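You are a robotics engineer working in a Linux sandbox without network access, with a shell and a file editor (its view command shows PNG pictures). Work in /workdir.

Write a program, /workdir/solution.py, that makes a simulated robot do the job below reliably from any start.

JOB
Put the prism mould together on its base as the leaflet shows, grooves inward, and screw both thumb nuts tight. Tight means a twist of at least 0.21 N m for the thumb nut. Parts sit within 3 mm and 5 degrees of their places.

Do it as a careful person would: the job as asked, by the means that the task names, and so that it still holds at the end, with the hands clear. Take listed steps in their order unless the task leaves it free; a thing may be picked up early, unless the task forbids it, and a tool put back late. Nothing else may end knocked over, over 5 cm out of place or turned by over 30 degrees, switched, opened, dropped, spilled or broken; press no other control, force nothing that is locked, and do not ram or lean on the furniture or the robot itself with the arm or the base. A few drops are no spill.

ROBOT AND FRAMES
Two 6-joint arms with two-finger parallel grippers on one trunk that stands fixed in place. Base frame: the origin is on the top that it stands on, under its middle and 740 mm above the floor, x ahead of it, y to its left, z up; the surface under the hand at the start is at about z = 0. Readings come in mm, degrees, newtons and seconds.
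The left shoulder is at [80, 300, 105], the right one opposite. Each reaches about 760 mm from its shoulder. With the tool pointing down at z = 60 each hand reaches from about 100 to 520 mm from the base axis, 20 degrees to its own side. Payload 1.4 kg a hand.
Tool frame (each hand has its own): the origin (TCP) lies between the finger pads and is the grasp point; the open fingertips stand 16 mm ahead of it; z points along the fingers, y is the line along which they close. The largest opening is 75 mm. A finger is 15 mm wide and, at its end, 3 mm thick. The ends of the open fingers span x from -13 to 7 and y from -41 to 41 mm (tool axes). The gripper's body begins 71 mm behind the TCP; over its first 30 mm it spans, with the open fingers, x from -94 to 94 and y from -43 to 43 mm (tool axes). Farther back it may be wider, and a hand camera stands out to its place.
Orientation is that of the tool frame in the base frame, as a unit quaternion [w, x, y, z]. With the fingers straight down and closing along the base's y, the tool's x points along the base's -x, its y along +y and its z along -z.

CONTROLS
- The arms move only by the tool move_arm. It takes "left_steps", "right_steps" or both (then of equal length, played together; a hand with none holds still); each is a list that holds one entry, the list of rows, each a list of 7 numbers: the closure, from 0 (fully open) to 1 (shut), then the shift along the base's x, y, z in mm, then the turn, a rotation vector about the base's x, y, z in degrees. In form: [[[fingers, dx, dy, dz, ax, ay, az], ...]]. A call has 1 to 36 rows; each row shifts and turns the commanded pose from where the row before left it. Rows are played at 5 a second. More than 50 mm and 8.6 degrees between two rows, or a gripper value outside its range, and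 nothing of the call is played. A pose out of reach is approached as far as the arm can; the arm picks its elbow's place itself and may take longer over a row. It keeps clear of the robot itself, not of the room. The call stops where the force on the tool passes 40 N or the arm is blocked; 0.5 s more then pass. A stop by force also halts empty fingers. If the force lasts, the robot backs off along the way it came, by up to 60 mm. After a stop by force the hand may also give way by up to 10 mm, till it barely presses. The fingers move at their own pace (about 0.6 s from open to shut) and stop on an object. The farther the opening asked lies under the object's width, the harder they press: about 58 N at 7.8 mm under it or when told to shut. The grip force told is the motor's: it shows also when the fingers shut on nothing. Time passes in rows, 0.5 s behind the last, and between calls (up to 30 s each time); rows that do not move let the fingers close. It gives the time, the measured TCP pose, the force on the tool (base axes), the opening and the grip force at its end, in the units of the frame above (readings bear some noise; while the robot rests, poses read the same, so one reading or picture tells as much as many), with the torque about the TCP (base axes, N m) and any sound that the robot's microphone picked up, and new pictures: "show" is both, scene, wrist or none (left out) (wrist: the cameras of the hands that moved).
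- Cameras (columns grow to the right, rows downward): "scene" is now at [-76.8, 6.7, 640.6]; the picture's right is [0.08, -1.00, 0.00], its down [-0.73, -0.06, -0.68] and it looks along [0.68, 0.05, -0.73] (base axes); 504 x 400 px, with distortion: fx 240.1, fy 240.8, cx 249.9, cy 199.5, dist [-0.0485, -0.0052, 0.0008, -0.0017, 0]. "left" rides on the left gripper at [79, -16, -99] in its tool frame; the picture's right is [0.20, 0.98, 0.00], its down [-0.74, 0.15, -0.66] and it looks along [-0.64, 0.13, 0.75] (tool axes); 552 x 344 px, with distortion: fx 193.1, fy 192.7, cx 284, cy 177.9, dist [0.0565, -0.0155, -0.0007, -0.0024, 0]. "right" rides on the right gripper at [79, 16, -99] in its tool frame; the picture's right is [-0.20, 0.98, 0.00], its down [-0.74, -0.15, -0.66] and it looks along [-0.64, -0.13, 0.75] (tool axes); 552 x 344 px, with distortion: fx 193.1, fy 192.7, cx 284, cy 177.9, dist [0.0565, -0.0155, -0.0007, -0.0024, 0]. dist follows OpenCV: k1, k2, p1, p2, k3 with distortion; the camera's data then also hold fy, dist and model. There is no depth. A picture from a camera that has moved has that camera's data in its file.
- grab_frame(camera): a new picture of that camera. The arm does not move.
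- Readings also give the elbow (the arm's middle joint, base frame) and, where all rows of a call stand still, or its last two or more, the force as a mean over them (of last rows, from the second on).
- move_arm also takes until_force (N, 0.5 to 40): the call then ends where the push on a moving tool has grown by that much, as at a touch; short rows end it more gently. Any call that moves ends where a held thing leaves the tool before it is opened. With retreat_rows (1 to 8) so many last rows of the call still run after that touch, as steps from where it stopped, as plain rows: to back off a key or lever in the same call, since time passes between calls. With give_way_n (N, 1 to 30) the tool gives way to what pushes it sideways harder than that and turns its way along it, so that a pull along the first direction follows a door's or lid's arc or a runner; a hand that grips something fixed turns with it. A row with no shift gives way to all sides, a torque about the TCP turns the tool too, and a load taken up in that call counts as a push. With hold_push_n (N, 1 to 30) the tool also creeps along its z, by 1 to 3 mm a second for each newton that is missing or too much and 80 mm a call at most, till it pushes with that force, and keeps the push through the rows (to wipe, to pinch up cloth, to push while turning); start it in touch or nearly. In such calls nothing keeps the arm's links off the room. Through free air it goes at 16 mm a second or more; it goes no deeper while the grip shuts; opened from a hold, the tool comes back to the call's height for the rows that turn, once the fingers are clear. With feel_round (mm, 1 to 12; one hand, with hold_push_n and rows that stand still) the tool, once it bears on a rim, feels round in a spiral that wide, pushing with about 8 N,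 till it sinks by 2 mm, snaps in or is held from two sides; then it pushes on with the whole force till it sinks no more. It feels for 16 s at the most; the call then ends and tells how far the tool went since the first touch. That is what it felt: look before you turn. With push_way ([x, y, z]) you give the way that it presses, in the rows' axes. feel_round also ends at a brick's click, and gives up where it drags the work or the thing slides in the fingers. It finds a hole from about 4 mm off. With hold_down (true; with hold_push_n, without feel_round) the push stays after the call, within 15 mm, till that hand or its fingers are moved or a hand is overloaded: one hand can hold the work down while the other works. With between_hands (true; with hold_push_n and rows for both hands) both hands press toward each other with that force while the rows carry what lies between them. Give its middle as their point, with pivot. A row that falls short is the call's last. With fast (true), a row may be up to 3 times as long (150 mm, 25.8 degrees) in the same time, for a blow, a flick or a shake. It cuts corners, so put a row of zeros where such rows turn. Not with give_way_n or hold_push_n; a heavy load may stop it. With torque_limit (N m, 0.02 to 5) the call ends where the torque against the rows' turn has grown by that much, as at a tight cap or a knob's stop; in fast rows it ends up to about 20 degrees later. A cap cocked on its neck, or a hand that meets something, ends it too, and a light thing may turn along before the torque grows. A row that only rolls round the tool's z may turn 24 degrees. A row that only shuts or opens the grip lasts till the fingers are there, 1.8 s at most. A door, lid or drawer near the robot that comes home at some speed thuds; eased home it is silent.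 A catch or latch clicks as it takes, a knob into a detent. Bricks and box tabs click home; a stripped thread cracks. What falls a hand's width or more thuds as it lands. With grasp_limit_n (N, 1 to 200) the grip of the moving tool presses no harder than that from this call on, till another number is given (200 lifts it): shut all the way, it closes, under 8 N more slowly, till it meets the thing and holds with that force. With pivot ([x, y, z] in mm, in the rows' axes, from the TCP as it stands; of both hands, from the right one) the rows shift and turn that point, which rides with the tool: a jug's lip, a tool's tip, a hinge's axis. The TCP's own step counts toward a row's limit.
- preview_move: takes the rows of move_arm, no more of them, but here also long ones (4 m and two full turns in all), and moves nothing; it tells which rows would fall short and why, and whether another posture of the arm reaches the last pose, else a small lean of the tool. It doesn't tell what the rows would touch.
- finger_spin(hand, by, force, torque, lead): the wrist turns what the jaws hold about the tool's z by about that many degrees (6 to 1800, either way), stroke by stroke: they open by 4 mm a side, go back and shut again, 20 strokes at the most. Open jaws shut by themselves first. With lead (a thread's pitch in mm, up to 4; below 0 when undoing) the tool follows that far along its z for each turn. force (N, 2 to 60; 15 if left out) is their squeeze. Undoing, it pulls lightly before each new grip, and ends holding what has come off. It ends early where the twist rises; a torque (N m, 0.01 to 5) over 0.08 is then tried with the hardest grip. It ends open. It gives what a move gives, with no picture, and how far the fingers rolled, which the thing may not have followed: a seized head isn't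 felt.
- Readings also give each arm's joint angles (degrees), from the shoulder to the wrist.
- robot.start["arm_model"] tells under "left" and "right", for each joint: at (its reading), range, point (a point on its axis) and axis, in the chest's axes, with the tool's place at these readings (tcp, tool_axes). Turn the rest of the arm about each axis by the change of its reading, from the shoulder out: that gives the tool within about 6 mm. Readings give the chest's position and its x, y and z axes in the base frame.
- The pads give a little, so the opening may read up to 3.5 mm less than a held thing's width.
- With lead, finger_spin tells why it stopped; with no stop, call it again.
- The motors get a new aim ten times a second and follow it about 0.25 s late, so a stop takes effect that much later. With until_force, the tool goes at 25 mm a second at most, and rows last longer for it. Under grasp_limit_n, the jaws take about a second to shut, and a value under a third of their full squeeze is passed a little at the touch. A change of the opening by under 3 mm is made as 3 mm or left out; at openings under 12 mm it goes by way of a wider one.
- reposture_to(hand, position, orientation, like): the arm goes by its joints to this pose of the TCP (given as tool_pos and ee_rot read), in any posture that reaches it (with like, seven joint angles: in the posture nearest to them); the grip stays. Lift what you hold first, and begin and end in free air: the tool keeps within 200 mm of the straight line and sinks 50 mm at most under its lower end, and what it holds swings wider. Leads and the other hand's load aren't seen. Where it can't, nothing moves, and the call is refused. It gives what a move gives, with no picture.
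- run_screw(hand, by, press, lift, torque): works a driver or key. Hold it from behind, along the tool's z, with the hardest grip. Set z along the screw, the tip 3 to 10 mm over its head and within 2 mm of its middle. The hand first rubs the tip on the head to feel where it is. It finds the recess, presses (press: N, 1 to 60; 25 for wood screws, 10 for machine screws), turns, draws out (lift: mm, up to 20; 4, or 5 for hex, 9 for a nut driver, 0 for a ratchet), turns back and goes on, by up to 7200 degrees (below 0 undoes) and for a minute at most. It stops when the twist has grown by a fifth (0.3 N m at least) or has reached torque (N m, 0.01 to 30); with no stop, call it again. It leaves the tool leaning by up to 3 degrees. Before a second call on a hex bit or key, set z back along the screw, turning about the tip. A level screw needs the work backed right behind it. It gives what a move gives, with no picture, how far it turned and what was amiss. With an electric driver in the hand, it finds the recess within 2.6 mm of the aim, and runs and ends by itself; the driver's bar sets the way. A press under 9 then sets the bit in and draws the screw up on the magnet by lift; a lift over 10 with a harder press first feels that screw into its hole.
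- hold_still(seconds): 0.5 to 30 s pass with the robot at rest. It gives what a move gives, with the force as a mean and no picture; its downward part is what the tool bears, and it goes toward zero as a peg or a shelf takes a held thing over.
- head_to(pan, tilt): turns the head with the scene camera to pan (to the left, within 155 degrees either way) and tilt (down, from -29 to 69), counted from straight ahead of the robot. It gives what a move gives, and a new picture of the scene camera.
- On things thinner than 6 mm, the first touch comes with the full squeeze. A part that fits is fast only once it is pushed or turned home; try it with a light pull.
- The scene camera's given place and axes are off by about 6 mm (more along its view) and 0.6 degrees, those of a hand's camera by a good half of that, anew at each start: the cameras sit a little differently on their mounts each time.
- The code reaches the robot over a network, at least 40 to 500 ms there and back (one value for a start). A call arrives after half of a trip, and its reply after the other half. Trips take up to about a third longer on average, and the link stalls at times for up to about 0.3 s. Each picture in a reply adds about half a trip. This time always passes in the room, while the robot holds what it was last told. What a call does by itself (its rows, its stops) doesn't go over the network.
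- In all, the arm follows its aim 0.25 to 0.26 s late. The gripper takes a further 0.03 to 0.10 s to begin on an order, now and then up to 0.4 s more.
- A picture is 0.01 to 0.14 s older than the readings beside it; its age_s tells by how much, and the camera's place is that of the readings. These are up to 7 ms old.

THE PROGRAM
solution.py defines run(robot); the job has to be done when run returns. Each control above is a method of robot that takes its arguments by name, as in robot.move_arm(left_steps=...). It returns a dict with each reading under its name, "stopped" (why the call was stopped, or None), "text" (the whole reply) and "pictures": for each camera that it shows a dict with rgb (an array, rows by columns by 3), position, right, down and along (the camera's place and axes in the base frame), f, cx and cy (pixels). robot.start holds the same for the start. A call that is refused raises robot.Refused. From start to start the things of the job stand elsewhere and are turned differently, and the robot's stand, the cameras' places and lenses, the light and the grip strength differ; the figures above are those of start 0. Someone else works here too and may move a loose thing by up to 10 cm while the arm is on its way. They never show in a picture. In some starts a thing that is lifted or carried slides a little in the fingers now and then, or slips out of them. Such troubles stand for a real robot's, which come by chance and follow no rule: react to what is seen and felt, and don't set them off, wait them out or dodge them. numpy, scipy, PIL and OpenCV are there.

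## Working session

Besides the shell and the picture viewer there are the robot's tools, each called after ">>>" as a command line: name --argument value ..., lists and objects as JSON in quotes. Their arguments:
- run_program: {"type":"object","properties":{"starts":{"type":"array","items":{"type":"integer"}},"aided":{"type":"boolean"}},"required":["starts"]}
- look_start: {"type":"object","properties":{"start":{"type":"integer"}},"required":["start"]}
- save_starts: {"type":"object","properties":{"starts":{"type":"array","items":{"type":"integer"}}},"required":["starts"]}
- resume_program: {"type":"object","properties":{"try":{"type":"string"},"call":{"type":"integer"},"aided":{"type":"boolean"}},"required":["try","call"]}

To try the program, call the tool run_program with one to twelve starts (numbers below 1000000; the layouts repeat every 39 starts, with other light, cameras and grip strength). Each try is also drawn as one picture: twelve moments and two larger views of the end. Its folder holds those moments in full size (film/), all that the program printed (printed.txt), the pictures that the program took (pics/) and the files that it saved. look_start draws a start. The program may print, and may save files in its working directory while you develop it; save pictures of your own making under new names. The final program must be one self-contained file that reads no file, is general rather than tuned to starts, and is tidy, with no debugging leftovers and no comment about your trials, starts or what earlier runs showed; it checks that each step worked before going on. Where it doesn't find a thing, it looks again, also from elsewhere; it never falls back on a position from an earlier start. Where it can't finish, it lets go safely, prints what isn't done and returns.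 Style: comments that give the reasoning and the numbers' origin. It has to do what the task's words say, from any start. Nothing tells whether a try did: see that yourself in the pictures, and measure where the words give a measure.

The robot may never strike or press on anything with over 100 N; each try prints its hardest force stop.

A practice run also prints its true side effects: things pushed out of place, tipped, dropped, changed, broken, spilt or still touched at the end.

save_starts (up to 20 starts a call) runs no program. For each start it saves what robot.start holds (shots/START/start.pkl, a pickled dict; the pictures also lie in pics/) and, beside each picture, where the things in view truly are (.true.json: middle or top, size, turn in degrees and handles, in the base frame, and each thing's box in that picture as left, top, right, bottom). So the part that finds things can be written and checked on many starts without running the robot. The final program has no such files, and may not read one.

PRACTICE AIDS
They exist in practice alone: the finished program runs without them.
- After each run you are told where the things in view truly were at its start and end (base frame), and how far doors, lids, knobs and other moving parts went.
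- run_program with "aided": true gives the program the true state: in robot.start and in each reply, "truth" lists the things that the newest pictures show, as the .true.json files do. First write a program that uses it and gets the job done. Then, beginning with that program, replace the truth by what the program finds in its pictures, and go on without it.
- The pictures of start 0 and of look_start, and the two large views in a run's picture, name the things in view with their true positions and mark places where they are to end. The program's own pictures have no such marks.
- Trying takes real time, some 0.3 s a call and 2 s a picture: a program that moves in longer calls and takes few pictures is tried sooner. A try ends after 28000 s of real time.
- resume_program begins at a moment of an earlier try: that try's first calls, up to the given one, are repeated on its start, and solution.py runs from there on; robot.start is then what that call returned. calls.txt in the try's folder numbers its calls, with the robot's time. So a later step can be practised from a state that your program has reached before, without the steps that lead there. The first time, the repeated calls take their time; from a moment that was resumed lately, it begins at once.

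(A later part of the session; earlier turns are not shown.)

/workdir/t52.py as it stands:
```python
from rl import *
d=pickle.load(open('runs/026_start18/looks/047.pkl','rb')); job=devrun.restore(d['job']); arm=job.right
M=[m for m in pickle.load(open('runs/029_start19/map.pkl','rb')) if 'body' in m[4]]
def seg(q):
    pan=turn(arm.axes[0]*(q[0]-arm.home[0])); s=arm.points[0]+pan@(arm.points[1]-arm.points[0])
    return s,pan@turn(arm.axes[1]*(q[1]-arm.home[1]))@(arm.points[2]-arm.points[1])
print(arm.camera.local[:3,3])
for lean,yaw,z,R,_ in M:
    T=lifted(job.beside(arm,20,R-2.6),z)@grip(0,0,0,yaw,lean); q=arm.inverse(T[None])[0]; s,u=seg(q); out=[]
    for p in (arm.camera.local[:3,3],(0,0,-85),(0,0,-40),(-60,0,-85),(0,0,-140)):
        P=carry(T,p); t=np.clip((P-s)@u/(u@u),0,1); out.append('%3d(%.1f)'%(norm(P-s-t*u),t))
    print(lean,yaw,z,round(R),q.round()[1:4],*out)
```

```bash
cd /workdir; sed -n 1,430p src/f_job.py
```

```text
# ---------------------------------------------------------------------------- ways to hold a part

def grip(x, y, z, yaw, lean):
    """A tool pose in a part's frame; `lean` tilts the hand toward its camera's side."""
    return upright(x, y, z, yaw) @ FINGERS_DOWN @ pose(rotation=turn((0, -lean, 0)))


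def bar_grips(shifts, leans, x=0.0, top=WALL_HEIGHT, yaws=(0,)):
    """Grips across a bar, 8 mm under its top and shifted along it toward the camera, with costs."""
    return [(upright(x, yaw=yaw) @ grip(-shift, 0, top - 8, 0, lean), cost + abs(lean - leans[0]) / 10)
            for yaw in yaws for shift, cost in shifts.items() for lean in leans]


def flat_grips(side):
    """Grips on the edges of a fallen bar, by the half that will lie away from the other hand.

    It is only 10 mm high, so the fingertips go right down to the floor.
    """
    return [(grip(-shift * side, 0, 16 + abs(lean) / 7, yaw, lean), (shift - 15 + abs(lean)) / 5)
            for yaw in (0, 180) for shift in (15, 35) for lean in (0, 12, -12)]


def leaning_grip(height, yaw, lean):
    """A grip that points at a ring's middle, at that height, and keeps the fingertips off the floor."""
    return grip(0, 0, height, yaw, lean) @ upright(z=-max(9, (18 - height) / np.cos(lean * RAD)))


def tipping_grips(height, by_ends=False):
    """Grips on a toppled ring, best with the fingers pointing away from its top.

    The camera lets the hand lean by 40 degrees and its heel by 30 the other way. By its ends it can only be moved.
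    """
    ways = [(180, 40, 0), (0, -30, 0), (180, 25, 3), (0, -15, 3), (0, 0, 8), (180, 0, 10)] + [(90, 0, 14), (270, 0, 14)] * by_ends
    return [(leaning_grip(height, yaw, lean), cost) for yaw, lean, cost in ways]


def rough_grips(kind):
    """All the grips that will do just to move a part out of a tight spot."""
    if kind in TOPPLED:
        return flat_grips(1) + flat_grips(-1)
    if kind in RINGS:
        return HANDLING[kind].grips + [(leaning_grip(11, 0, lean), 3) for lean in (25, 40, -15, -30)]
    if kind == 'hopper':
        return HANDLING[kind].grips
    return bar_grips({0: 0, 20: 1, -20: 1, 45: 3, -45: 3}, (0, 10, -10, 20, 30), yaws=(0, 180))


class Handling:
    def __init__(self, weight, width, spare, grips, turns, entry, end=(0, 0, 0)):
        self.weight = weight    # from how far it pulls the arm down
        self.width = width      # between the pads
        self.spare = spare      # room left on each side while the fingers go down over it
        self.grips = grips      # tool poses in the part's frame, with costs
        self.turns = turns      # turns about its upright axis that leave it the same
        self.entry = entry      # how far above its seat it meets what guides it
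        self.end = end          # one of the two points of its underside that have to go in


ANY_TURN = range(0, 360, 10)
HANDLING = {
    # The fingers must pass beside the stud, so a plate is held 17 mm past its middle.
    'plate': Handling(7.2, 12, 9, bar_grips({-17: 0, 45: 4}, (0, -5, 5, 10, 15, 20), yaws=(0, 180)), [0], FENCE_TOP - BASE_TOP, (95, 0, 0)),
    # Held toward the camera, a wall shows it the end that goes into the groove.
    'wall': Handling(5.2, 10, 9, bar_grips({20: 0, 10: 0.5, 30: 0.5, 0: 1.5}, (5, 0, 10, 15, 20, 25, 30)), [0, 180], WALL_HEIGHT, (83, 0, 0)),
    'hopper': Handling(5.5, 5, 9, bar_grips({15: 0, 0: 0.5, 30: 1}, (20, 10, 15, 25, 30, 35, 40), 25, HOPPER_HEIGHT, (90, -90)),
                       [0, 180], STUD_TOP - BASE_TOP - WALL_HEIGHT, (0, STUD_Y, 0)),
    # The fingertips stand 16 mm ahead of the tool's origin, so they end 3 mm above a ring's underside.
    'collar': Handling(0.5, 22, 8, [(grip(0, 0, 20, 0, lean), lean / 10) for lean in (0, 10, 20)], ANY_TURN,
                       STUD_TOP - BASE_TOP - WALL_HEIGHT - EAR_HEIGHT),
    'nut': Handling(0.7, 27.5, 8, [(grip(0, 0, 19, 0, 0), 0)], ANY_TURN,
                    STUD_TOP - BASE_TOP - WALL_HEIGHT - EAR_HEIGHT - COLLAR_HEIGHT - THREAD),
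    'fallen wall': Handling(5.2, 40, 4.5, None, [0], 0, (83, 0, 0)),
    'supine plate': Handling(7.2, 40, 4.5, None, [0], 0, (95, 0, 0)),
    'prone plate': Handling(7.2, 40, 4.5, None, [0], 0, (95, 0, 0)),
    'fallen collar': Handling(0.5, 23, 7, tipping_grips(11, by_ends=True), [0, 180], 0),
    'fallen nut': Handling(0.7, 27.5, 8, tipping_grips(13.8), [0], 0),
    'upturned nut': Handling(0.7, 27.5, 8, tipping_grips(5.4), ANY_TURN, 0),
}
# A bar is taken from the other hand well to one side of it, and leaning, since it is held high.
OFFERED_GRIPS = bar_grips({40: 0, 30: 1}, (25, 20, 30), yaws=(0, 180))

# What may have happened to a thing since it was last seen (see View.correct).
PUSHED = (6, 6, 0, 0, 0, 3)             # on the table
SLID = (4, 0.1, 4, 0.3, 4, 0.3)         # between the pads, in tool axes
SHIFTED = (4, 2, 3, 1.5, 2, 1)          # on the base
TWIST = 0.45            # N m above what is read while the nut runs free: the 0.21 asked, and room for error
ROUND_NUT = 44.0        # the opening at which the fingers go round a nut
NUT_SEAT = BASE_TOP + WALL_HEIGHT + EAR_HEIGHT + COLLAR_HEIGHT
MAST = np.array([(0, 0, z, 55) for z in range(0, 300, 20)])      # the robot keeps its hands out of these balls
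SCREWED = (0, 0, 3, 0, 0, 0)            # on a stud
PLAY = (0.6, 0.6, 0.02, 0.1, 0.1, 0.3)  # what a seat leaves open


def rests(shape, T, others):
    """Whether a shape at T lies on the table, a tray's 12 mm rim or other things, as far as one view tells heights."""
    points = np.vstack([carry(thing.pose, thing.shape.point) for thing in others])
    under = (np.abs(carry(inv(T), points)[:, :2]) < np.abs(shape.point[:, :2]).max(0) + 8).all(1)
    return -12 < carry(T, shape.point)[:, 2].min() < points[under, 2].max(initial=12) + 12


def drawn_in(T):
    """For a level hand, the pose 100 mm back with the fingers down. Swung while level, it would sweep far out."""
    return pose(T[:3, 3] - 100 * T[:3, 2], turn(90 * np.cross(T[:3, 2], (0, 0, -1))) @ T[:3, :3])


# ---------------------------------------------------------------------------- the job

class Job:
    def __init__(self, robot):
        self.robot, self.belief = robot, Belief()
        self.left, self.right = self.arms = [Arm(robot, name, self.belief) for name in ('left', 'right')]
        self.scene = Thing(self.belief, 'camera', camera_pose(robot.start['pictures']['scene']), (5, 4, 5, 0.4, 0.4, 0.4))
        self.parts = [Thing(self.belief, kind, np.eye(4), np.zeros(6)) for kind in LOOKS for _ in range(LOOKS[kind].count)]
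        self.base, self.lost = self.parts[0], set(self.parts)
        self.doubtful = set()                   # parts that may have been dropped or knocked over
        self.probe = Thing(self.belief, None, np.eye(4), np.zeros(6))       # stands in for one of them in trial fits
        self.failures = []                      # the parts that could not be picked up, with the grips tried
        self.placed = {}                        # the parts by their steps
        self.homes, self.origins = {}, {}       # where each part was first taken from, and where last
        self.out = set(self.arms)               # the arms that are not parked
        self.meeting_place = np.eye(4)
        for arm in self.arms:
            View(robot.start['pictures'][arm.name], arm.camera, []).correct([[arm.fingers]])

    @property
    def things(self):
        """The parts whose places are known."""
        return [part for part in self.parts if part not in self.lost and part.parent not in self.lost]

    def other(self, arm):
        return self.right if arm is self.left else self.left

    # ---- seeing

    def view(self, arm):
        view = View(arm.picture(), arm.camera, self.things)
        for piece in gripper_pieces(arm.opening):
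            view.block(carry(inv(arm.camera.local), piece), 3)
        return view

    def look(self, arm, jolts=()):
        """Takes a picture with this hand and corrects the belief; gives the things that it showed."""
        for thing in self.things:
            if thing.parent is None:
                self.belief.loosen(thing.slot, (0.05, 0.05, 0, 0, 0, 0.02))
        mould = [self.base, *self.placed.values()]
        groups = [mould] + [[thing] for thing in self.things if thing not in mould]
        groups = [group for group in groups if norm(group[0].pose[:2, 3] - arm.pose[:2, 3]) < 160 + 40 * (group is mould)]
        if arm.opening > FULL_OPENING - 0.6 and arm.closure == 0:
            groups.append([arm.fingers])
        return self.view(arm).correct(groups, jolts)

    def see(self, arm, jolts):
        """A look that has to show all these things."""
        found = self.look(arm, jolts)
        for thing in jolts:
            if thing not in found or thing.marks > 15 and thing.match < thing.enough:
                if thing.parent is self.base and thing not in self.placed.values():
                    self.lost.add(thing)
                raise Trouble(f'the {thing.kind} is not where it was expected')

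    def take_up(self, view, part, T, depth, tilt):
        """Takes a part that has been found at T as known, with that much doubt about its height and tilt."""
        b = self.belief
        self.lost.discard(part)
        view.things = self.things
        part.put(T, (4, 4, 0, 0, 0, 2))
        if part.kind == 'plate':
            view.face(part)
        # Fitted from a wide doubt, its place gets tied to the camera's error.
        b.loosen(part.slot, (15, 15, depth, tilt, tilt, 0))
        b.x, b.P = view.fit([part], b.x, (2.5, 2))[:2]
        b.loosen(part.slot, (1.5, 1.5, depth / 5, tilt / 2, tilt / 2, 0.7))
        print('found', part.kind, part.pose[:3, 3], round(yaw_of(part.pose), 1), 'tilt', turn_vector(part.pose[:3, :3] @ turn((0, 0, -yaw_of(part.pose))))[:2])

    def search(self, view):
        """Takes up those of the lost parts that this view shows standing upright."""
        search = Search(view)
        search.cover(self.things)
        for kind in LOOKS:
            missing = [part for part in self.parts if part in self.lost and role(part.kind) == kind]
            finds = list(itertools.islice(search.find(kind), len(missing)))
            moves = np.reshape([norm((T - part.pose)[:2, 3]) for T in finds for part in missing], (len(finds), len(missing)))
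            for i, j in zip(*linear_sum_assignment(np.sqrt(moves))):        # most parts are where they were
                T, part = finds[i], missing[j]
                if part is self.base:       # it looks the same both ways round, but the parts on it are counted from one end
                    T = T @ upright(yaw=180 * (T[:3, 0] @ part.pose[:3, 0] < 0))
                elif self.base not in self.lost and (np.abs((inv(self.base.pose) @ T)[:2, 3]) < BASE_SIZE).all():
                    T = lifted(T, BASE_TOP - T[2, 3])
                part.kind = kind
                self.take_up(view, part, T, 0.02 if part is self.base else 0.3, 0.01)
                search.cover(self.things)
        return search

    def hunt(self, view, part):
        """Tries every way in which a part may lie under the hand; gives whether one of them shows."""
        name, probe, eye = role(part.kind), self.probe, view.camera.pose[:3, 3]
        others = [thing for thing in self.things if thing is not part]
        search, view.things = Search(view), others
        search.cover([thing for thing in others if role(thing.kind) == name])
        search.explain(others)
        tilt, best = 0.5 if name in RINGS else 4, (0, None, None)
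        if part not in self.lost:       # what is believed already has a head start
            view.things = [*others, part]
            best = (1.3 * merit(view.best_fit([part]), 0.62), None, None)
        view.things = [*others, probe]
        for probe.kind, T in search.candidates(name, view.camera.parent.pose[:2, 3]):
            probe.put(T, (2, 2, 2, tilt, tilt, 12 if probe.kind in ('fallen collar', 'fallen nut') else 2))
            probe.loosen_along((T[:3, 3] - eye) * 12 / (eye[2] - T[2, 3]))
            fit = view.best_fit([probe])
            T = view.camera.pose @ inv(view.camera.frame(fit.x)[0]) @ probe.frame(fit.x)[0]
            if merit(fit) > best[0] and rests(probe.shape, T, others):
                best = merit(fit), probe.kind, T
        score, kind, T = best
        print('hunt', name, round(score, 1), kind)
        if kind in TOPPLED and name not in RINGS:
            # A bar doesn't swap ends as it falls. A wall's ends are alike, but its top falls away from where it stood.
            was, now = part.pose @ TOPPLED.get(part.kind, np.eye(4)), T @ TOPPLED[kind]
            if (now[:3, 2] @ (T - was)[:3, 3] if part.kind == 'wall' else now[:3, 0] @ was[:3, 0]) < 0:
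                T = T @ upright(yaw=180)
        if kind:
            part.kind = kind
            self.take_up(view, part, T, 12, tilt)
        return score > 0

    def examine(self, part, lead=None):
        """Looks down on where a part is thought to be. A find counts once it holds from another side."""
        kind, last, lost = part.kind, part.pose, part in self.lost
        spot = last[:2, 3] if lead is None else lead
        for pan in (0, 60, -60, 30, -30):
            arm = min(self.arms, key=lambda arm: norm(spot - arm.points[0, :2]))
            x, y = spot - arm.points[0, :2]
            self.look_from(arm, self.beside(arm, np.arctan2(y, x) / RAD * arm.side, np.clip(np.hypot(x, y), 160, 370))
                           @ upright(yaw=pan * arm.side))
            self.look(arm)
            believed, before = part not in self.lost and part.kind, part.pose
            if self.hunt(self.view(arm), part):
                spot = part.pose[:2, 3]
                if part.kind == believed and norm((part.pose - before)[:3, 3]) < 12:
                    return
            elif pan == -60 and not believed:
                break
        part.kind = kind
        part.put(last, (4, 4, 0.3, 0.01, 0.01, 2))
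        if lost:
            self.lost.add(part)

    def survey(self):
        """Finds all loose parts afresh, with the arms out of the way; the hands look for what stays hidden."""
        self.park(*self.arms)
        loose = {part for part in self.things if part.parent is None}
        self.lost |= loose
        picture = self.robot.grab_frame(camera='scene')['pictures']['scene']
        search = self.search(View(picture, self.scene, self.things))
        self.meeting_place = search.meeting_place()
        self.doubtful |= loose & self.lost - {self.base}
        for arm in self.arms:
            if self.base not in self.lost:      # the base's known shape shows how far the arm's readings are off
                self.look_from(arm, self.base.pose @ upright(-50, 60 * arm.side))
                self.see(arm, {self.base: PUSHED})
        for part in self.parts:
            if part in self.doubtful and self.base not in self.lost:
                self.examine(part)
                for lead in search.leads(role(part.kind)) if part in self.lost else []:
                    if part in self.lost:
                        self.examine(part, lead)
        for pan, arm in itertools.product((0, -60, 45), self.arms):
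            missing = [part for part in self.parts if part in self.lost]
            if missing:
                self.look_from(arm, self.beside(arm, pan))
                self.look(arm)
                self.search(self.view(arm))
                for part in missing:
                    if part in self.doubtful and self.base not in self.lost:
                        if part not in self.lost or self.hunt(self.view(arm), part):
                            self.examine(part)
        if self.base in self.lost:
            raise Trouble('the base is not to be seen')

    def look_from(self, arm, spot):
        self.park(self.other(arm))
        arm.closure = 0.0
        self.travel(arm, lifted(spot, 135) @ FINGERS_DOWN)

    # ---- keeping clear

    def clearance(self, arm, poses, opening, without=None, load=None):
        """Distance, at each tool pose, between the hand (with its load) and the other parts' edges."""
        housing = carry(arm.camera.local, corners((-21, 21), (-21, 21), (-25, 0)))
        pieces = gripper_pieces(opening) + [housing, HEEL]
        if load:
            pieces += [carry(load.local, corners(*box.T)) for box in load.shape.boxes]
        hulls = [np.unique(ConvexHull(piece).equations.round(3), axis=0) for piece in pieces]
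        others = [thing for thing in self.things if thing not in (without, load)]
        balls = np.vstack([MAST] + [np.c_[carry(thing.pose, thing.shape.point), np.abs(thing.shape.radius)][::2] for thing in others])
        points, radii = balls[:, :3], balls[:, 3]
        result = []
        for T in poses:
            near = norm(points - T[:3, 3], axis=1) < 190
            local = carry(inv(T), points[near])
            gaps = [((local @ hull[:, :3].T + hull[:, 3]).max(1) - radii[near]).min(initial=99) for hull in hulls]
            result.append(min(*gaps, carry(T, np.vstack([housing, HEEL]))[:, 2].min() - TRAY_FLOOR))
        return np.array(result)

    def travel(self, arm, goal):
        """Goes up, across and down to `goal`, as low as leaves 15 mm of room on the way across."""
        if arm.pose[2, 2] > -0.5:
            arm.move(drawn_in(arm.pose))
        start, ways = arm.pose, []
        lowest = max(start[2, 3], goal[2, 3])
        for height in np.arange(lowest, max(lowest + 20, 220), 10):
            a, b = lifted(start, height - start[2, 3]), lifted(goal, height - goal[2, 3])
            across = arm.swing(a, b, 200)
            room = self.clearance(arm, arm.poses_at(across), arm.opening, load=arm.held).min()
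            ways.append((min(room, 15) - 0.05 * height, a, across, b))      # beside the mast, height gains nothing
            if room > 15:
                break
        _, a, across, b = max(ways, key=lambda way: way[0])
        self.out.add(arm)
        arm.follow([*arm.line(start, a, 100), *across, *arm.line(b, goal, 100)])

    def beside(self, arm, pan, distance=215):
        """A spot on the table near the arm's foot, turned outward by `pan` from straight ahead."""
        return pose(arm.points[0] * (1, 1, 0)) @ upright(yaw=pan * arm.side) @ upright(distance)

    def park(self, *arms):
        """Swings the hands out to their own sides, where they hide little and are in no one's way."""
        for arm in arms:
            if arm in self.out and not arm.held:
                self.travel(arm, lifted(self.beside(arm, 45), 135) @ FINGERS_DOWN)
                self.out.remove(arm)

    # ---- choosing a grip

    def strain(self, arm, part, poses, rise, opening):
        """Cost of working at each tool pose: joints near their limits, the hand near other things."""
        poses = np.array(poses)
        room = np.minimum(arm.room(poses), arm.room(lifted(poses, rise)))
        cost = np.maximum(4 - room, 0) + 10 * np.maximum(-room, 0)
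        gap = self.clearance(arm, poses[room > -6], opening, without=part)
        cost[room > -6] += 0.5 * np.maximum(6 - gap, 0) + 5 * np.maximum(1.5 - gap, 0)
        return cost + np.abs(arm.joints_for(poses)[:, 5]) / 100

    def choose(self, arm, part, goal=None, rise=0, grips=None):
        """The grip, and the turns of the part and of its goal, with which both ends are easiest."""
        how = HANDLING[part.kind]
        holds, own_costs = zip(*grips or (OFFERED_GRIPS if part.parent in self.arms else how.grips))
        costs = np.zeros((2, len(holds), len(how.turns)))
        for cost, T, up, spare in zip(costs, (part.pose, goal), (55, rise), (how.spare, 3)):
            if T is not None:
                poses = [T @ upright(yaw=yaw) @ hold for hold in holds for yaw in how.turns]
                cost.flat = self.strain(arm, part, poses, up, how.width + 2 * spare)
        total = costs.min(2).sum(0) + own_costs + [4 * self.failures.count((part, arm, k)) for k in range(len(holds))]
        k = total.argmin()
        print('choose', arm.name, part.kind, k, costs[0][k].min(), costs[1][k].min())
        over = part.shape.boxes[:, 1, 2].max() - holds[k][2, 3] + 16
        return Plan(total[k], arm, k, holds[k], over, *(how.turns[cost[k].argmin()] for cost in costs))

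    def easiest(self, part, plans):
        plan = min(plans, key=lambda plan: plan.cost)
        if plan.cost > 60:
            self.failures.append((part, None, None))
            raise Trouble(f'no hand can take the {part.kind}')
        return plan

    # ---- picking up

    def grasp(self, arm, part, force=200):
        arm.set_opening(0, grasp_limit_n=force)
        print('  closed', arm.opening, arm.reply[arm.name + '_grip_force'])
        if not -4 < arm.opening - HANDLING[part.kind].width < 2:
            raise Trouble(f'the fingers closed to {arm.opening:.0f} mm on the {part.kind}')

    def hover(self, part, plan):
        """Goes over a part and finds it from close by. Gives False if it faces the other way than planned."""
        arm = plan.arm
        part.anchor = part.anchor @ upright(yaw=plan.pick_turn)
        self.park(self.other(arm))
        arm.closure = 0.0
        self.failures.append((part, arm, plan.number))      # till the fingers have it
        self.travel(arm, lifted(part.pose @ plan.hold, plan.over + 35))
        if role(part.kind) in ('plate', 'wall'):      # pushed lengthwise, most of its edges would still match
            part.loosen_along(25 * part.local[:3, 0])
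        self.see(arm, {part: PUSHED})
        if part.kind == 'plate' and self.view(arm).face(part):
            self.failures.pop()
            return False
        return True

    def pick(self, part, plan):
        how, arm, hold, over = HANDLING[part.kind], plan.arm, plan.hold, plan.over
        arm.closure = 1 - (how.width + 2 * how.spare) / FULL_OPENING
        arm.move(lifted(part.pose @ hold, over + 6), speed=60)
        self.see(arm, {part: PUSHED})
        arm.move(part.pose @ hold, speed=50)
        self.see(arm, {part: PUSHED})
        for _ in range(4):
            if not arm.inch(part.pose @ hold, np.zeros(3), 40, hover=0, tolerance=1.0):
                break
        print('  grasp miss', step_between(arm.pose, part.pose @ hold))
        if norm(step_between(arm.pose, part.pose @ hold)[:3]) > 7:
            raise Trouble(f'the hand does not get round the {part.kind}')
        self.grasp(arm, part)
        self.failures.pop()
        giver = self.other(arm) if self.other(arm).held else None
        self.homes.setdefault(part, part.pose)
        self.origins[part] = self.stand_for(arm, part) if giver else part.pose
        # The pads centre it and square it up; along them it stays as it stood.
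        part.hand_over(arm, (0.4, 3, 0.3, 2, 0.3, 2))
        part.constrain(inv(hold), (99, 0.3, 99, 0.6, 99, 0.4))
        arm.held, arm.load = part, (carry(part.local, (0, 0, part.shape.boxes[:, 1, 2].max() / 2)), how.weight)
        arm.band_doubt[:, 0, 0] += (0.03 * how.weight) ** 2
        if giver:
            giver.held, giver.load = None, NO_LOAD
            giver.set_opening(FULL_OPENING)
            arm.relax()
            giver.move(giver.pose @ upright(z=-45), speed=40)
            self.park(giver)
        else:
            arm.move(lifted(arm.pose, 25), speed=50)
        self.see(arm, {part: SLID})
        print('  held', step_between(inv(hold), part.local), arm.reply[arm.name + '_force'])

    # ---- putting down

    def heights(self, part, goal):
        """How far the two ends of the part's underside are above their places."""
        ends = np.outer((1, -1), HANDLING[part.kind].end)
        return (carry(part.pose, ends) - carry(goal, ends))[:, 2]
```

```bash
cd /workdir; sed -n 430,841p src/f_job.py
```

```text
        return (carry(part.pose, ends) - carry(goal, ends))[:, 2]

    def over(self, arm, goal, height):
        """The tool pose that has the held part at `height` above its goal."""
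        return lifted(goal, height) @ inv(arm.held.local)

    def line_up(self, arm, goal, entry):
        """Inches the held part over the mouth of its seat; gives how far that shifted it."""
        part, before = arm.held, arm.held.pose
        for tolerance in (0.5, 0.5, 0.5, 0.6, 0.6, 0.7, 0.7, 0.8, 0.9, 1.0):
            if not arm.inch(self.over(arm, goal, entry), part.local[:3, 3], norm(HANDLING[part.kind].end), 5, tolerance):
                break
            print('     inch', step_between(lifted(goal, entry), part.pose), 'step', arm.last[0], 'short', arm.last[1])
        return norm(step_between(before, part.pose)[:3])

    def enter(self, arm, goal, jolts):
        """Lets the lined-up part into the mouth of its seat; gives whether both its ends are well inside."""
        part, entry = arm.held, HANDLING[arm.held.kind].entry
        for depth in (4, 9, 14):        # a loaded shoulder may stick
            arm.sink(part.local[:3, 3], self.heights(part, goal()).mean() - entry + depth)
            print('  touch', step_between(lifted(goal(), entry), part.pose))
            if self.heights(part, goal()).mean() < entry - 0.5:
                break
        for depth in (13, 19):
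            arm.move(self.over(arm, goal(), entry - depth), speed=25, free=False)
            self.belief.loosen(self.base.slot, (0.3, 0.3, 0, 0, 0, 0.1))
            self.belief.loosen(part.slot, (0.3, 0.1, 0.3, 0.3, 0.5, 0.2))
            self.see(arm, jolts)
            print('  entered', self.heights(part, goal()) - entry, step_between(goal(), part.pose), arm.reply[arm.name + '_force'])
            inside = entry - self.heights(part, goal()).max()
            if not 1.5 < inside < 4.5:      # the lead-in is about 1.5 mm deep; short of that it rests on the rim
                break
        return inside >= 4.5

    def insert(self, arm, part, seat):
        """Lowers the held part into its seat, a function that gives its pose on the base."""
        how = HANDLING[part.kind]
        jolts = {self.base: PUSHED, part: SLID}

        def goal():
            return self.base.pose @ seat()

        aside = upright(15, -12 * np.sign(seat()[1, 3])) if part.kind == 'plate' else np.eye(4)
        self.travel(arm, self.over(arm, self.base.pose @ aside @ seat(), how.entry + 28))
        self.belief.loosen(part.slot, (0.7, 0.1, 0.7, 0.2, 0.7, 0.1))
        self.see(arm, jolts)
        arm.move(self.over(arm, goal(), how.entry + 7), speed=40)
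        for attempt in range(4):
            for _ in range(4):
                self.see(arm, jolts)
                print('  align', step_between(lifted(goal(), how.entry), part.pose), 'short', arm.last[1])
                if self.line_up(arm, goal(), how.entry) < 3:
                    break
            if self.enter(arm, goal, jolts):
                break
            arm.move(self.over(arm, goal(), how.entry + 8), speed=40, free=False)
            arm.relax()
        else:
            raise Trouble(f'the {part.kind} does not go in')
        for _ in range(4):
            if self.lower(arm, goal()):
                break
            # It has caught on an edge or slid in the fingers; lifted a little, it can centre itself again.
            arm.move(self.over(arm, goal(), self.heights(part, goal()).max() + 4), speed=25)
            self.see(arm, jolts)
        else:
            raise Trouble(f'the {part.kind} does not go down to its seat')
        self.belief.loosen(self.base.slot, (0.5, 0.5, 0, 0, 0, 0.2))
        self.let_go(arm)
        part.put(seat(), PLAY, self.base)
        self.see(arm, {self.base: PUSHED, part: SHIFTED})
        print('  placed', step_between(seat(), part.local), part.match)

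    def lower(self, arm, goal):
        """Lets the held part down till it stands; gives whether that is at its goal.

        The soft arm presses with 0.7 N per mm that it aims too deep. Under that push, the height
        as reckoned from the joints may be up to 6 mm too great; the look after letting go tells better.
        """
        part, height = arm.held, np.inf
        for depth in (4, 9, 14):
            arm.move(self.over(arm, goal, -depth), speed=40, free=False)
            print('  down', self.heights(part, goal), step_between(goal, part.pose), arm.reply[arm.name + '_force'])
            before, height = height, self.heights(part, goal).max()
            if not 2 < height < 8 + depth / 2 or before - 0.5 < height:
                break
        return self.heights(part, goal).mean() < 8

    def let_go(self, arm):
        part = arm.held
        part.hand_over(None, (0.5, 0.5, 0.5, 0.5, 0.5, 0.3))
        arm.held, arm.load = None, NO_LOAD
        arm.relax()
        arm.set_opening(max(HANDLING[part.kind].width, arm.opening) + 8)
        arm.band_doubt[:, 0, 0] += (0.03 * HANDLING[part.kind].weight) ** 2
        arm.move(lifted(arm.pose, 35), speed=50)

    def set_down(self, arm, spot, tips=(0,)):
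        """Puts the held part down, turned as suits the hand, and tipped about its y by the most that it can."""
        part, ways = arm.held, []
        for yaw, tip in itertools.product(ANY_TURN if role(part.kind) in RINGS else HANDLING[part.kind].turns, tips):
            T = pose(rotation=turn((0, -tip, 0)))
            ways.append((spot @ upright(z=-carry(T, part.shape.point)[:, 2].min() * bool(tip), yaw=yaw) @ T, -tip / 4))
        goals, gains = zip(*ways)
        goal = goals[np.argmin(self.strain(arm, part, [self.over(arm, T, 0) for T in goals], 30, arm.opening + 8) + gains)]
        print('  set down', turn_vector(turn((0, 0, -yaw_of(goal))) @ goal[:3, :3]))
        self.park(self.other(arm))
        self.travel(arm, self.over(arm, goal, 25))
        self.look(arm, {part: SLID})
        arm.move(self.over(arm, goal, 6), speed=40)
        self.lower(arm, goal)
        self.let_go(arm)
        part.put(upright(*part.pose[:2, 3], spot[2, 3], yaw_of(part.pose)), (2, 2, 0.02, 0.01, 0.01, 1))

    # ---- screwing

    def arc(self, arm, nut, step=7.5):
        """Joint angles, `step` degrees apart, for a clockwise stroke about a nut.

        At long reach the wrist's limit cuts the circle into two arcs. The hand keeps to the one that
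        it is in, and leans a little only if both are too short.
        """
        centre = upright(*nut.pose[:2, 3], NUT_SEAT + 18)
        q = arm.joints_for([centre @ upright(yaw=yaw) @ FINGERS_DOWN for yaw in np.arange(0, 360, step)], lean=True)
        q = q[np.argsort(arm.clockwise * q[:, 5])]
        lean, within = np.arccos(-arm.poses_at(q)[:, 2, 2].clip(-1, 1)) / RAD, np.abs(q[:, 5]) < arm.limits()[5, 1] - 0.5
        for most in (0.3, 1.5, 3, 5):
            fits = within & (lean < most)
            arcs = [q[list(run)] for ok, run in itertools.groupby(range(len(q)), fits.__getitem__) if ok]
            path = max(arcs, key=lambda arc: len(arc) * step - 0.3 * np.abs(arc[:, 5] - arm.joints[5]).min(), default=[])
            if len(path) * step >= 60:
                return path
        raise Trouble('a nut is out of reach')

    def stroke(self, arm, nut, step):
        """The part of the arc that still lies ahead of the hand."""
        path = self.arc(arm, nut, step)
        return path[arm.clockwise * (path[:, 5] - arm.joints[5]) > 0]

    def reach_round(self, arm, nut):
        """Puts the open fingers round a nut on its stud."""
        arm.closure = 1 - ROUND_NUT / FULL_OPENING
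        self.park(self.other(arm))
        self.travel(arm, lifted(arm.poses_at(self.arc(arm, nut)[:1])[0], 35))
        self.see(arm, {self.base: PUSHED, nut: SCREWED})
        arm.move(arm.poses_at(self.arc(arm, nut)[:1])[0], speed=40)

    def wind_back(self, arm, nut):
        """Takes the open fingers round the nut to where a stroke begins, and centres them."""
        path = self.arc(arm, nut)
        arm.follow([*path[arm.clockwise * (path[:, 5] - arm.joints[5]) < 0][::-1], path[0]])
        self.see(arm, {self.base: PUSHED, nut: SCREWED})
        for _ in range(3):
            if not arm.inch(arm.poses_at(self.arc(arm, nut)[:1])[0], np.zeros(3), 0, hover=0, tolerance=1.5):
                break
        print('  stroke', len(path), 'nut', nut.local[2, 3], 'off', step_between(arm.pose, nut.pose)[:3])

    def end_stroke(self, arm, nut, start):
        """Lets go of the nut, which has followed the last joint since that stood at `start`; gives the angle."""
        angle = arm.clockwise * (arm.joints[5] - start)
        nut.anchor = lifted(nut.anchor, -angle / 360 * PITCH)
        self.belief.loosen(nut.slot, (0.05, 0.05, 0.2, 0, 0, 0))
        arm.closure = 1 - ROUND_NUT / FULL_OPENING
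        arm.relax()
        return angle

    def run_down(self, side):
        """Screws a nut down to just above its collar.

        Tightened alone, it would tip the hopper about the end plate and lift the other ear off.
        """
        arm, nut = self.left if side > 0 else self.right, self.placed['nut', side]
        self.reach_round(arm, nut)
        idle, turned = [], 0.0
        for _ in range(60):
            self.wind_back(arm, nut)
            left = nut.local[2, 3] - NUT_SEAT - 0.65
            if left < 0.2:
                arm.idle_twist = np.median(idle or [arm.idle_twist])
                return
            if left > THREAD + 3 - turned / 360 * PITCH * 0.7:      # it lags far behind its thread
                break
            self.grasp(arm, nut, 20)
            start = arm.joints[5]
            if arm.follow(self.stroke(arm, nut, 7.5)[:int(left / PITCH * 360 / 7.5)], free=False, torque_limit=0.3):
                idle.append(arm.twist())
            print('    w', arm.opening, arm.reply[arm.name + '_force'], arm.reply[arm.name + '_torque'], arm.lag)
            turned += self.end_stroke(arm, nut, start)
        raise Trouble('a nut does not go down its thread')

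    def tighten(self, arm, nut):
        """Turns a nut on till it takes the twist.

        Against a tight nut, the soft wrist builds up 0.14 N m for each degree. So the steps are
        short enough to read the twist after each of them and stop in time.
        """
        self.reach_round(arm, nut)
        for _ in range(6):
            self.wind_back(arm, nut)
            self.grasp(arm, nut)
            start, twist, path = arm.joints[5], 0, self.stroke(arm, nut, 1.25)
            while twist < TWIST and len(path) > 3:
                path = path[3 if twist < 0.15 else 1:]
                arm.follow(path[:1], free=False)
                twist = arm.twist() - arm.idle_twist
                print('    twist', round(twist, 2), arm.lag, round(arm.joints[5], 1), arm.opening)
            print('TIGHT', arm.name, self.end_stroke(arm, nut, start))
            if twist >= TWIST:
                arm.move(lifted(arm.pose, 35), speed=50)
                if abs(nut.local[2, 3] - NUT_SEAT) > 2.5:
                    raise Trouble('a nut has jammed before reaching its collar')
                return
        raise Trouble('a nut does not get tight')

    # ---- the steps

    def seat(self, step):
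        """Where the part of this step belongs, in the base's frame."""
        kind, where = step
        if kind == 'plate':         # its grooves, on its -y side, face the middle
            return upright(0, where * PLATE_Y, BASE_TOP, 90 - 90 * where)
        if kind == 'wall':          # between the grooves' floors, as the plates truly stand in their holders
            a, b = (carry(self.placed['plate', side].local, (where * side, -2, 0)) for side in (1, -1))
            return upright(*(a + b)[:2] / 2, BASE_TOP, np.arctan2(a[1] - b[1], a[0] - b[0]) / RAD)
        below = {'hopper': 0, 'collar': EAR_HEIGHT, 'nut': EAR_HEIGHT + COLLAR_HEIGHT + THREAD}[kind]
        return upright(0, where * STUD_Y, BASE_TOP + WALL_HEIGHT + below)

    def sits(self, part, step):
        """Whether the part is in the place of this step, within the task's 3 mm and 5 degrees (as far as can be seen)."""
        misses = [step_between(self.base.pose @ self.seat(step) @ upright(yaw=yaw), part.pose) for yaw in HANDLING[step[0]].turns]
        return part.kind == step[0] and any(norm(m[:2]) < 3 and abs(m[2]) < 3.5 and norm(m[3:5]) < 5 > abs(m[5]) for m in misses)

    def held_out(self, arm):
        """The pose in which a level hand offers a fallen bar: top up, clear of the studs, in the other hand's reach."""
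        spot = np.array([260, -70 * arm.side, 163])
        x, y, _ = spot - arm.points[0]
        return upright(*spot, np.arctan2(y, x) / RAD - 90) @ pose(rotation=turn((90, 0, 0)))

    def stand_for(self, arm, part):
        """Where a hand can stand a bar that it has from the other one.

        A wall has room where that hand found its plate. A plate goes across the empty base, beside the studs,
        from where a quarter turn either way takes it to a seat.
        """
        if part.kind == 'wall':
            return self.origins[self.placed['plate', arm.side]]
        spot = self.base.pose @ upright(-45, -25 * len(self.placed), BASE_TOP, 90)
        return spot @ upright(yaw=180 * (spot[1, 0] * arm.side * (part.pose[:3, 0] @ arm.pose[:3, 0]) < 0))

    def stand_up(self, part, plan):
        """Lifts a fallen bar by its edges and holds it out upright; gives the hand that is to take it.

        No hand can set it down that way, as one finger is then beneath it.
        """
        arm = plan.arm
        self.hover(part, plan)
        self.pick(part, plan)
        level = self.over(arm, self.held_out(arm), 0)
        self.travel(arm, drawn_in(level))
        arm.move(level)
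        self.look(arm, {part: SLID})
        lying, part.kind = TOPPLED[part.kind], role(part.kind)
        self.origins[part] = self.origins[part] @ lying
        part.put(part.local @ lying, (3, 3, 3, 2, 2, 2), arm)
        return self.other(arm)

    def turn_over(self, part):
        """Takes a toppled ring with the hand leaning one way, and lets it go leaning the other.

        A collar falls on its foot from 48 degrees on, a nut from 55, an upturned nut on its side from 66.
        """
        plan = self.easiest(part, [self.choose(arm, part) for arm in self.arms])
        self.hover(part, plan)
        self.pick(part, plan)
        self.set_down(plan.arm, self.meeting_place, (0, 40, 55, 62, 70, 76) if abs(plan.hold[1, 1]) > 0.9 else [0])
        self.lost.add(part)
        self.examine(part)
        if part in self.lost:
            raise Trouble(f'the {role(part.kind)} is not where it was put down')

    def make_easier(self, part, plans):
        """Moves a part if none of the plans suits where it lies; gives whether it did.

        A ring goes to the meeting place, where both hands reach it, and anything else to its home.
        """
        spot = self.meeting_place if part.kind in RINGS else self.homes.get(part, part.pose)
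        if min(plan.cost for plan in plans) < 12 or part.parent in self.arms or norm((part.pose - spot)[:2, 3]) < 30:
            return False
        plan = self.easiest(part, plans + [self.choose(arm, part, spot, 30, rough_grips(part.kind)) for arm in self.arms])
        if any(plan is direct for direct in plans):
            return False
        if self.hover(part, plan):
            self.pick(part, plan)
            self.set_down(plan.arm, spot)
        return True

    def fetch(self, part, step):
        """Picks up the part with a hand that can also put it in for this step; gives the plan."""
        kind, _ = step
        goal, rise, arms = self.base.pose @ self.seat(step), HANDLING[kind].entry + 12, self.arms
        for _ in range(7):
            if part.kind != kind and kind in RINGS:
                self.turn_over(part)
            elif part.kind != kind:
                plans = [self.choose(arm, part, self.held_out(arm), grips=flat_grips(arm.side)) for arm in arms]
                if not self.make_easier(part, plans):
                    arms = [self.stand_up(part, self.easiest(part, plans))]
            elif kind == 'plate' and part.parent in self.arms:      # held as it is offered, it would not pass the stud
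                plan = self.easiest(part, [self.choose(arms[0], part)])
                if self.hover(part, plan):
                    self.pick(part, plan)
                    self.set_down(plan.arm, self.origins[part])
                    arms = self.arms
            else:
                plans = [self.choose(arm, part, goal, rise) for arm in arms]
                if not self.make_easier(part, plans):
                    plan = self.easiest(part, plans)
                    if self.hover(part, plan):
                        self.pick(part, plan)
                        return plan
        raise Trouble(f'the {kind} does not get into a hand')

    def select(self, step):
        """The part to take next.

        What lies on the base or on other things goes first. A fallen one goes last, when its neighbours
        are out of the fingers' way, and so does one that can't be picked up for now.
        """
        loose = [part for part in self.things if role(part.kind) == step[0] and part not in self.placed.values()]
        if not loose:
            raise Trouble(f'no {step[0]} is to be seen')
        goal, failed = self.base.pose @ self.seat(step), [part for part, *_ in self.failures]
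        return min(loose, key=lambda part: (failed.count(part) // 2, part.pose[2, 3] < BASE_TOP - 2.5,
                                            part.kind in TOPPLED, norm((part.pose - goal)[:2, 3])))

    def place(self, step):
        print('STEP', step)
        part = self.select(step)
        self.doubtful.add(part)
        if self.sits(part, step):       # it has dropped into its place
            part.put(self.seat(step), PLAY, self.base)
        else:
            plan = self.fetch(part, step)
            self.insert(plan.arm, part, lambda: self.seat(step) @ upright(yaw=plan.seat_turn))
            if not self.sits(part, step):
                raise Trouble(f'the {part.kind} does not sit in its place')
        self.doubtful.remove(part)
        self.placed[step] = part

    def recover(self):
        """Empties the hands and takes them up out of the way."""
        for arm in sorted(self.arms, key=lambda arm: arm.held is not None):
            part = arm.held
            if part and arm.opening > HANDLING[part.kind].width - 4.5:
                self.set_down(arm, self.origins[part])
            elif part:
                part.put(part.pose, np.zeros(6))
                self.lost.add(part)
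                arm.held, arm.load = None, NO_LOAD
            elif arm.closure == 1:
                arm.set_opening(min(arm.opening + 16, FULL_OPENING))
            if arm in self.out:
                arm.move(lifted(arm.pose, max(125 - arm.pose[2, 3], 5)), speed=60)

    def persist(self, action):
        """Does a step; after a trouble it looks at everything afresh and tries again."""
        for attempt in range(8):
            try:
                if attempt or self.base in self.lost:
                    self.recover()
                    self.survey()
                return action()
            except (Trouble, self.robot.Refused) as trouble:
                print('Trouble:', trouble)
        raise Trouble('eight attempts have failed')

    def tighten_both(self):
        """Tightening the second nut may ease the first, so that is tried again."""
        for arm in (self.left, self.right, self.left):
            self.tighten(arm, self.placed['nut', arm.side])

    def steps(self):
        for step in STEPS:
            yield f'put the {step[0]} at {step[1]} in its place', partial(self.place, step)
            if step[0] == 'nut':
                yield f'screw the nut at {step[1]} down', partial(self.run_down, step[1])
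        yield 'tighten both nuts', self.tighten_both

    def assemble(self):
        steps = list(self.steps())
        try:
            while steps:
                self.persist(steps[0][1])
                steps.pop(0)
        except Trouble:
            print('Not done:', '; '.join(name for name, _ in steps))
        for _ in range(3):
            try:
                self.recover()
                return self.park(*self.arms)
            except (Trouble, self.robot.Refused) as trouble:
                print('Trouble:', trouble)


# `over` is the lift from the grip that puts the fingertips level with the part's top.
Plan = namedtuple('Plan', 'cost arm number hold over pick_turn seat_turn')
STEPS = [('plate', 1), ('plate', -1), *(('wall', x) for x in GROOVES[::-1]), ('hopper', 0),
         ('collar', -1), ('collar', 1), ('nut', -1), ('nut', 1)]


def run(robot):
    Job(robot).assemble()
```

```bash
cd /workdir; python t52.py; grep -n "HEEL\|def gripper_pieces" -A3 src/b_shapes.py | head -50; cat mock.py | head -80
```

```text
[ 73.1   15.97 -95.44]
0 0 20 166 [ -9. 138.  52.]  72(0.0) 143(0.0) 149(0.0) 203(0.0) 149(0.1)
0 0 50 150 [-16. 135.  60.]  64(0.1) 130(0.0) 127(0.0) 189(0.0) 145(0.2)
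0 0 80 123 [-24. 133.  70.]  55(0.2) 116(0.1) 101(0.0) 171(0.0) 138(0.2)
0 0 110 97 [-30. 130.  80.]  54(0.3) 109(0.2)  86(0.0) 161(0.0) 137(0.3)
0 45 20 128 [-21. 146.  55.]  62(0.0) 106(0.0) 115(0.0) 153(0.0) 118(0.1)
0 45 50 118 [-26. 142.  65.]  63(0.1) 100(0.0)  96(0.0) 146(0.0) 123(0.1)
0 45 80 102 [-31. 137.  74.]  63(0.2)  99(0.0)  81(0.0) 141(0.0) 127(0.2)
0 45 110 102 [-31. 131.  81.]  74(0.3) 114(0.1)  91(0.0) 156(0.0) 142(0.3)
0 90 20 128 [-29. 150.  59.] 121(0.0) 107(0.0) 116(0.0) 119(0.0) 120(0.0)
0 90 50 128 [-31. 144.  67.] 127(0.0) 111(0.0) 108(0.0) 123(0.0) 135(0.1)
0 90 80 118 [-34. 139.  76.] 129(0.1) 113(0.0)  97(0.0) 125(0.0) 143(0.2)
0 90 110 107 [-36. 133.  84.] 133(0.2) 121(0.1)  97(0.0) 134(0.1) 153(0.3)
0 -90 20 134 [-27. 149.  58.] 151(0.0) 112(0.0) 121(0.0) 124(0.0) 125(0.0)
0 -90 50 134 [-30. 143.  66.] 156(0.0) 116(0.0) 113(0.0) 127(0.0) 139(0.1)
0 -90 80 123 [-33. 138.  75.] 158(0.1) 118(0.0) 103(0.0) 129(0.0) 146(0.2)
0 -90 110 112 [-35. 132.  83.] 162(0.2) 125(0.1) 102(0.0) 137(0.1) 156(0.3)
0 110 20 139 [-30. 151.  60.] 151(0.0) 117(0.0) 125(0.0) 109(0.0) 129(0.0)
0 110 50 139 [-32. 145.  68.] 156(0.0) 121(0.0) 118(0.0) 113(0.0) 144(0.1)
0 110 80 128 [-36. 139.  76.] 158(0.0) 123(0.0) 108(0.0) 116(0.0) 153(0.1)
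0 110 110 112 [-39. 134.  85.] 159(0.2) 127(0.1) 102(0.0) 123(0.1) 160(0.2)
20 0 20 203 [-21. 146.  35.]  82(0.0) 151(0.0) 173(0.0) 208(0.0) 140(0.0)
20 0 50 198 [-25. 141.  44.]  75(0.0) 147(0.0) 162(0.0) 207(0.0) 147(0.1)
20 0 80 176 [-32. 137.  54.]  67(0.0) 136(0.0) 140(0.0) 196(0.0) 146(0.1)
20 0 110 144 [-39. 134.  66.]  62(0.2) 125(0.0) 116(0.0) 182(0.0) 143(0.2)
20 45 20 134 [-38. 153.  52.]  68(0.0)  92(0.0) 112(0.0) 133(0.0)  95(0.0)
20 45 50 128 [-41. 147.  61.]  63(0.0)  90(0.0)  98(0.0) 134(0.0) 109(0.0)
20 45 80 112 [-45. 141.  71.]  68(0.1)  90(0.0)  81(0.0) 134(0.0) 120(0.1)
20 45 110 97 [-47. 135.  80.]  77(0.2) 100(0.1)  77(0.0) 142(0.0) 132(0.2)
20 90 20 134 [-29. 149.  62.] 138(0.0) 114(0.0) 121(0.0) 116(0.0) 128(0.0)
20 90 50 134 [-31. 143.  70.] 137(0.0) 117(0.0) 113(0.0) 123(0.0) 142(0.0)
20 90 80 123 [-34. 137.  79.] 136(0.0) 117(0.0) 102(0.0) 129(0.0) 150(0.1)
20 90 110 112 [-36. 131.  87.] 141(0.0) 125(0.1) 100(0.0) 137(0.1) 160(0.2)
20 -90 20 134 [-29. 149.  62.] 162(0.0) 114(0.0) 121(0.0) 116(0.0) 128(0.0)
20 -90 50 134 [-31. 143.  70.] 161(0.0) 117(0.0) 113(0.0) 123(0.0) 142(0.0)
20 -90 80 123 [-34. 137.  79.] 157(0.0) 117(0.0) 102(0.0) 129(0.0) 150(0.1)
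20 -90 110 112 [-36. 131.  88.] 160(0.0) 125(0.1) 100(0.0) 137(0.1) 160(0.2)
20 110 20 139 [-23. 146.  66.] 169(0.0) 129(0.0) 130(0.0) 111(0.0) 147(0.0)
20 110 50 134 [-27. 141.  75.] 164(0.0) 126(0.0) 117(0.0) 115(0.0) 154(0.0)
20 110 80 123 [-30. 136.  84.] 160(0.0) 126(0.0) 106(0.0) 119(0.1) 161(0.1)
40 0 20 208 [-42. 162.  21.]  91(0.0) 132(0.0) 168(0.0) 177(0.0)  98(0.0)
40 0 50 219 [-41. 154.  27.]  85(0.0) 141(0.0) 172(0.0) 193(0.0) 118(0.0)
40 0 80 219 [-42. 148.  34.]  80(0.0) 147(0.0) 170(0.0) 203(0.0) 134(0.0)
40 0 110 203 [-46. 142.  44.]  71(0.0) 143(0.0) 158(0.0) 203(0.0) 143(0.0)
40 0 140 171 [-52. 136.  56.]  69(0.0) 137(0.0) 139(0.0) 196(0.0) 148(0.2)
40 45 20 192 [-30. 154.  37.] 116(0.0) 137(0.0) 162(0.0) 165(0.0) 123(0.0)
40 45 50 139 [-45. 152.  62.]  72(0.0)  86(0.0) 104(0.0) 123(0.0)  93(0.0)
40 45 80 128 [-46. 145.  73.]  62(0.0)  85(0.0)  91(0.0) 130(0.0) 107(0.0)
-20 0 20 123 [  3. 134.  63.]  64(0.1) 129(0.0) 123(0.0) 187(0.0) 145(0.2)
-20 0 50 107 [ -4. 133.  71.]  55(0.2) 115(0.1)  99(0.0) 170(0.0) 137(0.3)
-20 0 80 97 [ -9. 130.  79.]  54(0.3) 110(0.1)  88(0.0) 162(0.0) 137(0.3)
-20 45 20 123 [ -1. 138.  62.]  68(0.1) 123(0.0) 121(0.0) 172(0.0) 139(0.2)
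-20 45 50 107 [ -8. 137.  70.]  59(0.2) 109(0.0)  97(0.0) 155(0.0) 132(0.2)
-20 45 80 97 [-13. 133.  79.]  58(0.3) 106(0.1)  86(0.0) 149(0.0) 133(0.3)
-20 45 110 102 [-14. 127.  86.]  70(0.4) 119(0.2)  97(0.1) 161(0.1) 146(0.4)
-20 90 20 123 [-14. 148.  59.] 103(0.1) 106(0.0) 115(0.0) 130(0.0) 118(0.1)
-20 90 50 123 [-18. 143.  68.] 108(0.2) 109(0.0) 106(0.0) 127(0.0) 128(0.2)
-20 90 80 118 [-22. 138.  76.] 111(0.3) 113(0.1) 100(0.0) 128(0.0) 136(0.2)
-20 90 110 107 [-25. 133.  85.] 110(0.4) 116(0.2)  98(0.0) 131(0.0) 142(0.3)
-20 -90 20 128 [-13. 148.  58.] 137(0.0) 111(0.0) 119(0.0) 134(0.0) 123(0.1)
-20 -90 50 128 [-17. 143.  67.] 143(0.1) 114(0.0) 111(0.0) 132(0.0) 132(0.2)
-20 -90 80 118 [-22. 138.  76.] 141(0.2) 113(0.1) 100(0.0) 128(0.0) 136(0.2)
-20 -90 110 107 [-25. 133.  85.] 140(0.3) 116(0.2)  98(0.0) 131(0.0) 142(0.3)
-20 110 20 128 [-23. 154.  58.] 124(0.0) 102(0.0) 117(0.0) 108(0.0) 110(0.0)
-20 110 50 139 [-25. 147.  66.] 139(0.1) 115(0.0) 118(0.0) 114(0.0) 131(0.1)
-20 110 80 128 [-29. 142.  75.] 138(0.2) 116(0.0) 107(0.0) 111(0.0) 137(0.2)
-20 110 110 118 [-31. 136.  85.] 138(0.3) 120(0.1) 106(0.0) 116(0.0) 145(0.3)
232:HEEL = corners((-94, -60), (-45, 45), (-47, -70))       # behind the fingers, where the camera can't see it
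233-
234-
235-def finger_shape(camera_side):
--
248:def gripper_pieces(opening):
249-    """Convex pieces that enclose the fingers, their carriages and the gripper's body."""
250-    w = opening / 2
251-    pieces = [corners((-94, -6), (-45, 45), (-70, -95)), corners((-70, 7), (-w - 26, w + 26), (-61, -72))]
"""dry run against a crude robot, to catch slips of the pen"""
import main,pickle,numpy as np,devrun,os,sys,json
from main import *
S=sys.argv[1] if len(sys.argv)>1 else '19'
st=pickle.load(open(f'shots/{S}/start.pkl','rb'))
pk=pickle.load(open(f'runs/017_start{S}/parked.pkl','rb'))
class R:
    Refused=RuntimeError
    def __init__(s):
        s.start=dict(st); s.start['pictures']=dict(st['pictures'],scene=pk[0][1]); s.arms={n:Arm(s,n,Belief()) for n in('left','right')}; s.q={n:a.reading for n,a in s.arms.items()}; s.w={n:75 for n in s.q}; s.tw=0
    def reply(s):
        r=dict(s.start); r.update(stopped=None,text='')
        for n,a in s.arms.items():
            rd=(s.q[n]+Arm.FLEX*a.aim)/(1+Arm.FLEX); T=a.forward(rd)[0][0]; q=np.insert(rd,2,0); x,y,z,w=Rotation.from_matrix(T[:3,:3]).as_quat()
            r[n+'_tool_pos']=T[:3,3]; r[n+'_ee_rot']=[w,x,y,z]; r[n+'_joint angles']=q.tolist(); r[n+'_grip_width']=s.w[n]; r[n+'_torque']=[0,0,s.tw]
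        return r
    def grab_frame(s,camera): return s.reply()
    def move_arm(s,show=None,**k):
        for n,a in s.arms.items():
            rows=k.get(n+'_steps',[[]])[0]
            if rows: s.tw=s.tw+.15 if len(rows)==2 and abs(rows[0][6])>1 else 0
            for row in rows:
                a.aim=a.inverse(nudge(a.forward(a.aim)[0][0],np.array(row[1:]))[None])[0]
                A=devrun.JOB[0].arms[n=='right']; mid=a.aim-A.middle(s.q[n])[0]+A.band[:,0]; f=np.array(Arm.FRICTION)
                s.q[n]=np.clip(s.q[n],mid-f,mid+f); s.w[n]=max(75*(1-row[0]),W[0])
        return s.reply()
W=[0]
_g=Job.grasp
def grasp(self,arm,part,*a): W[0]=HANDLING[part.kind].width; _g(self,arm,part,*a)
Job.grasp=grasp
def correct(s,g,j=(),**k):
    for t in sum(g,[]): t.match=1
    return sum(g,[])
View.correct=correct
_f=View.face
View.face=lambda s,t: _f(s,t) if s.camera.parent is None else False
os.makedirs('/tmp/m',exist_ok=True); os.chdir('/tmp/m'); devrun.go(R())
```

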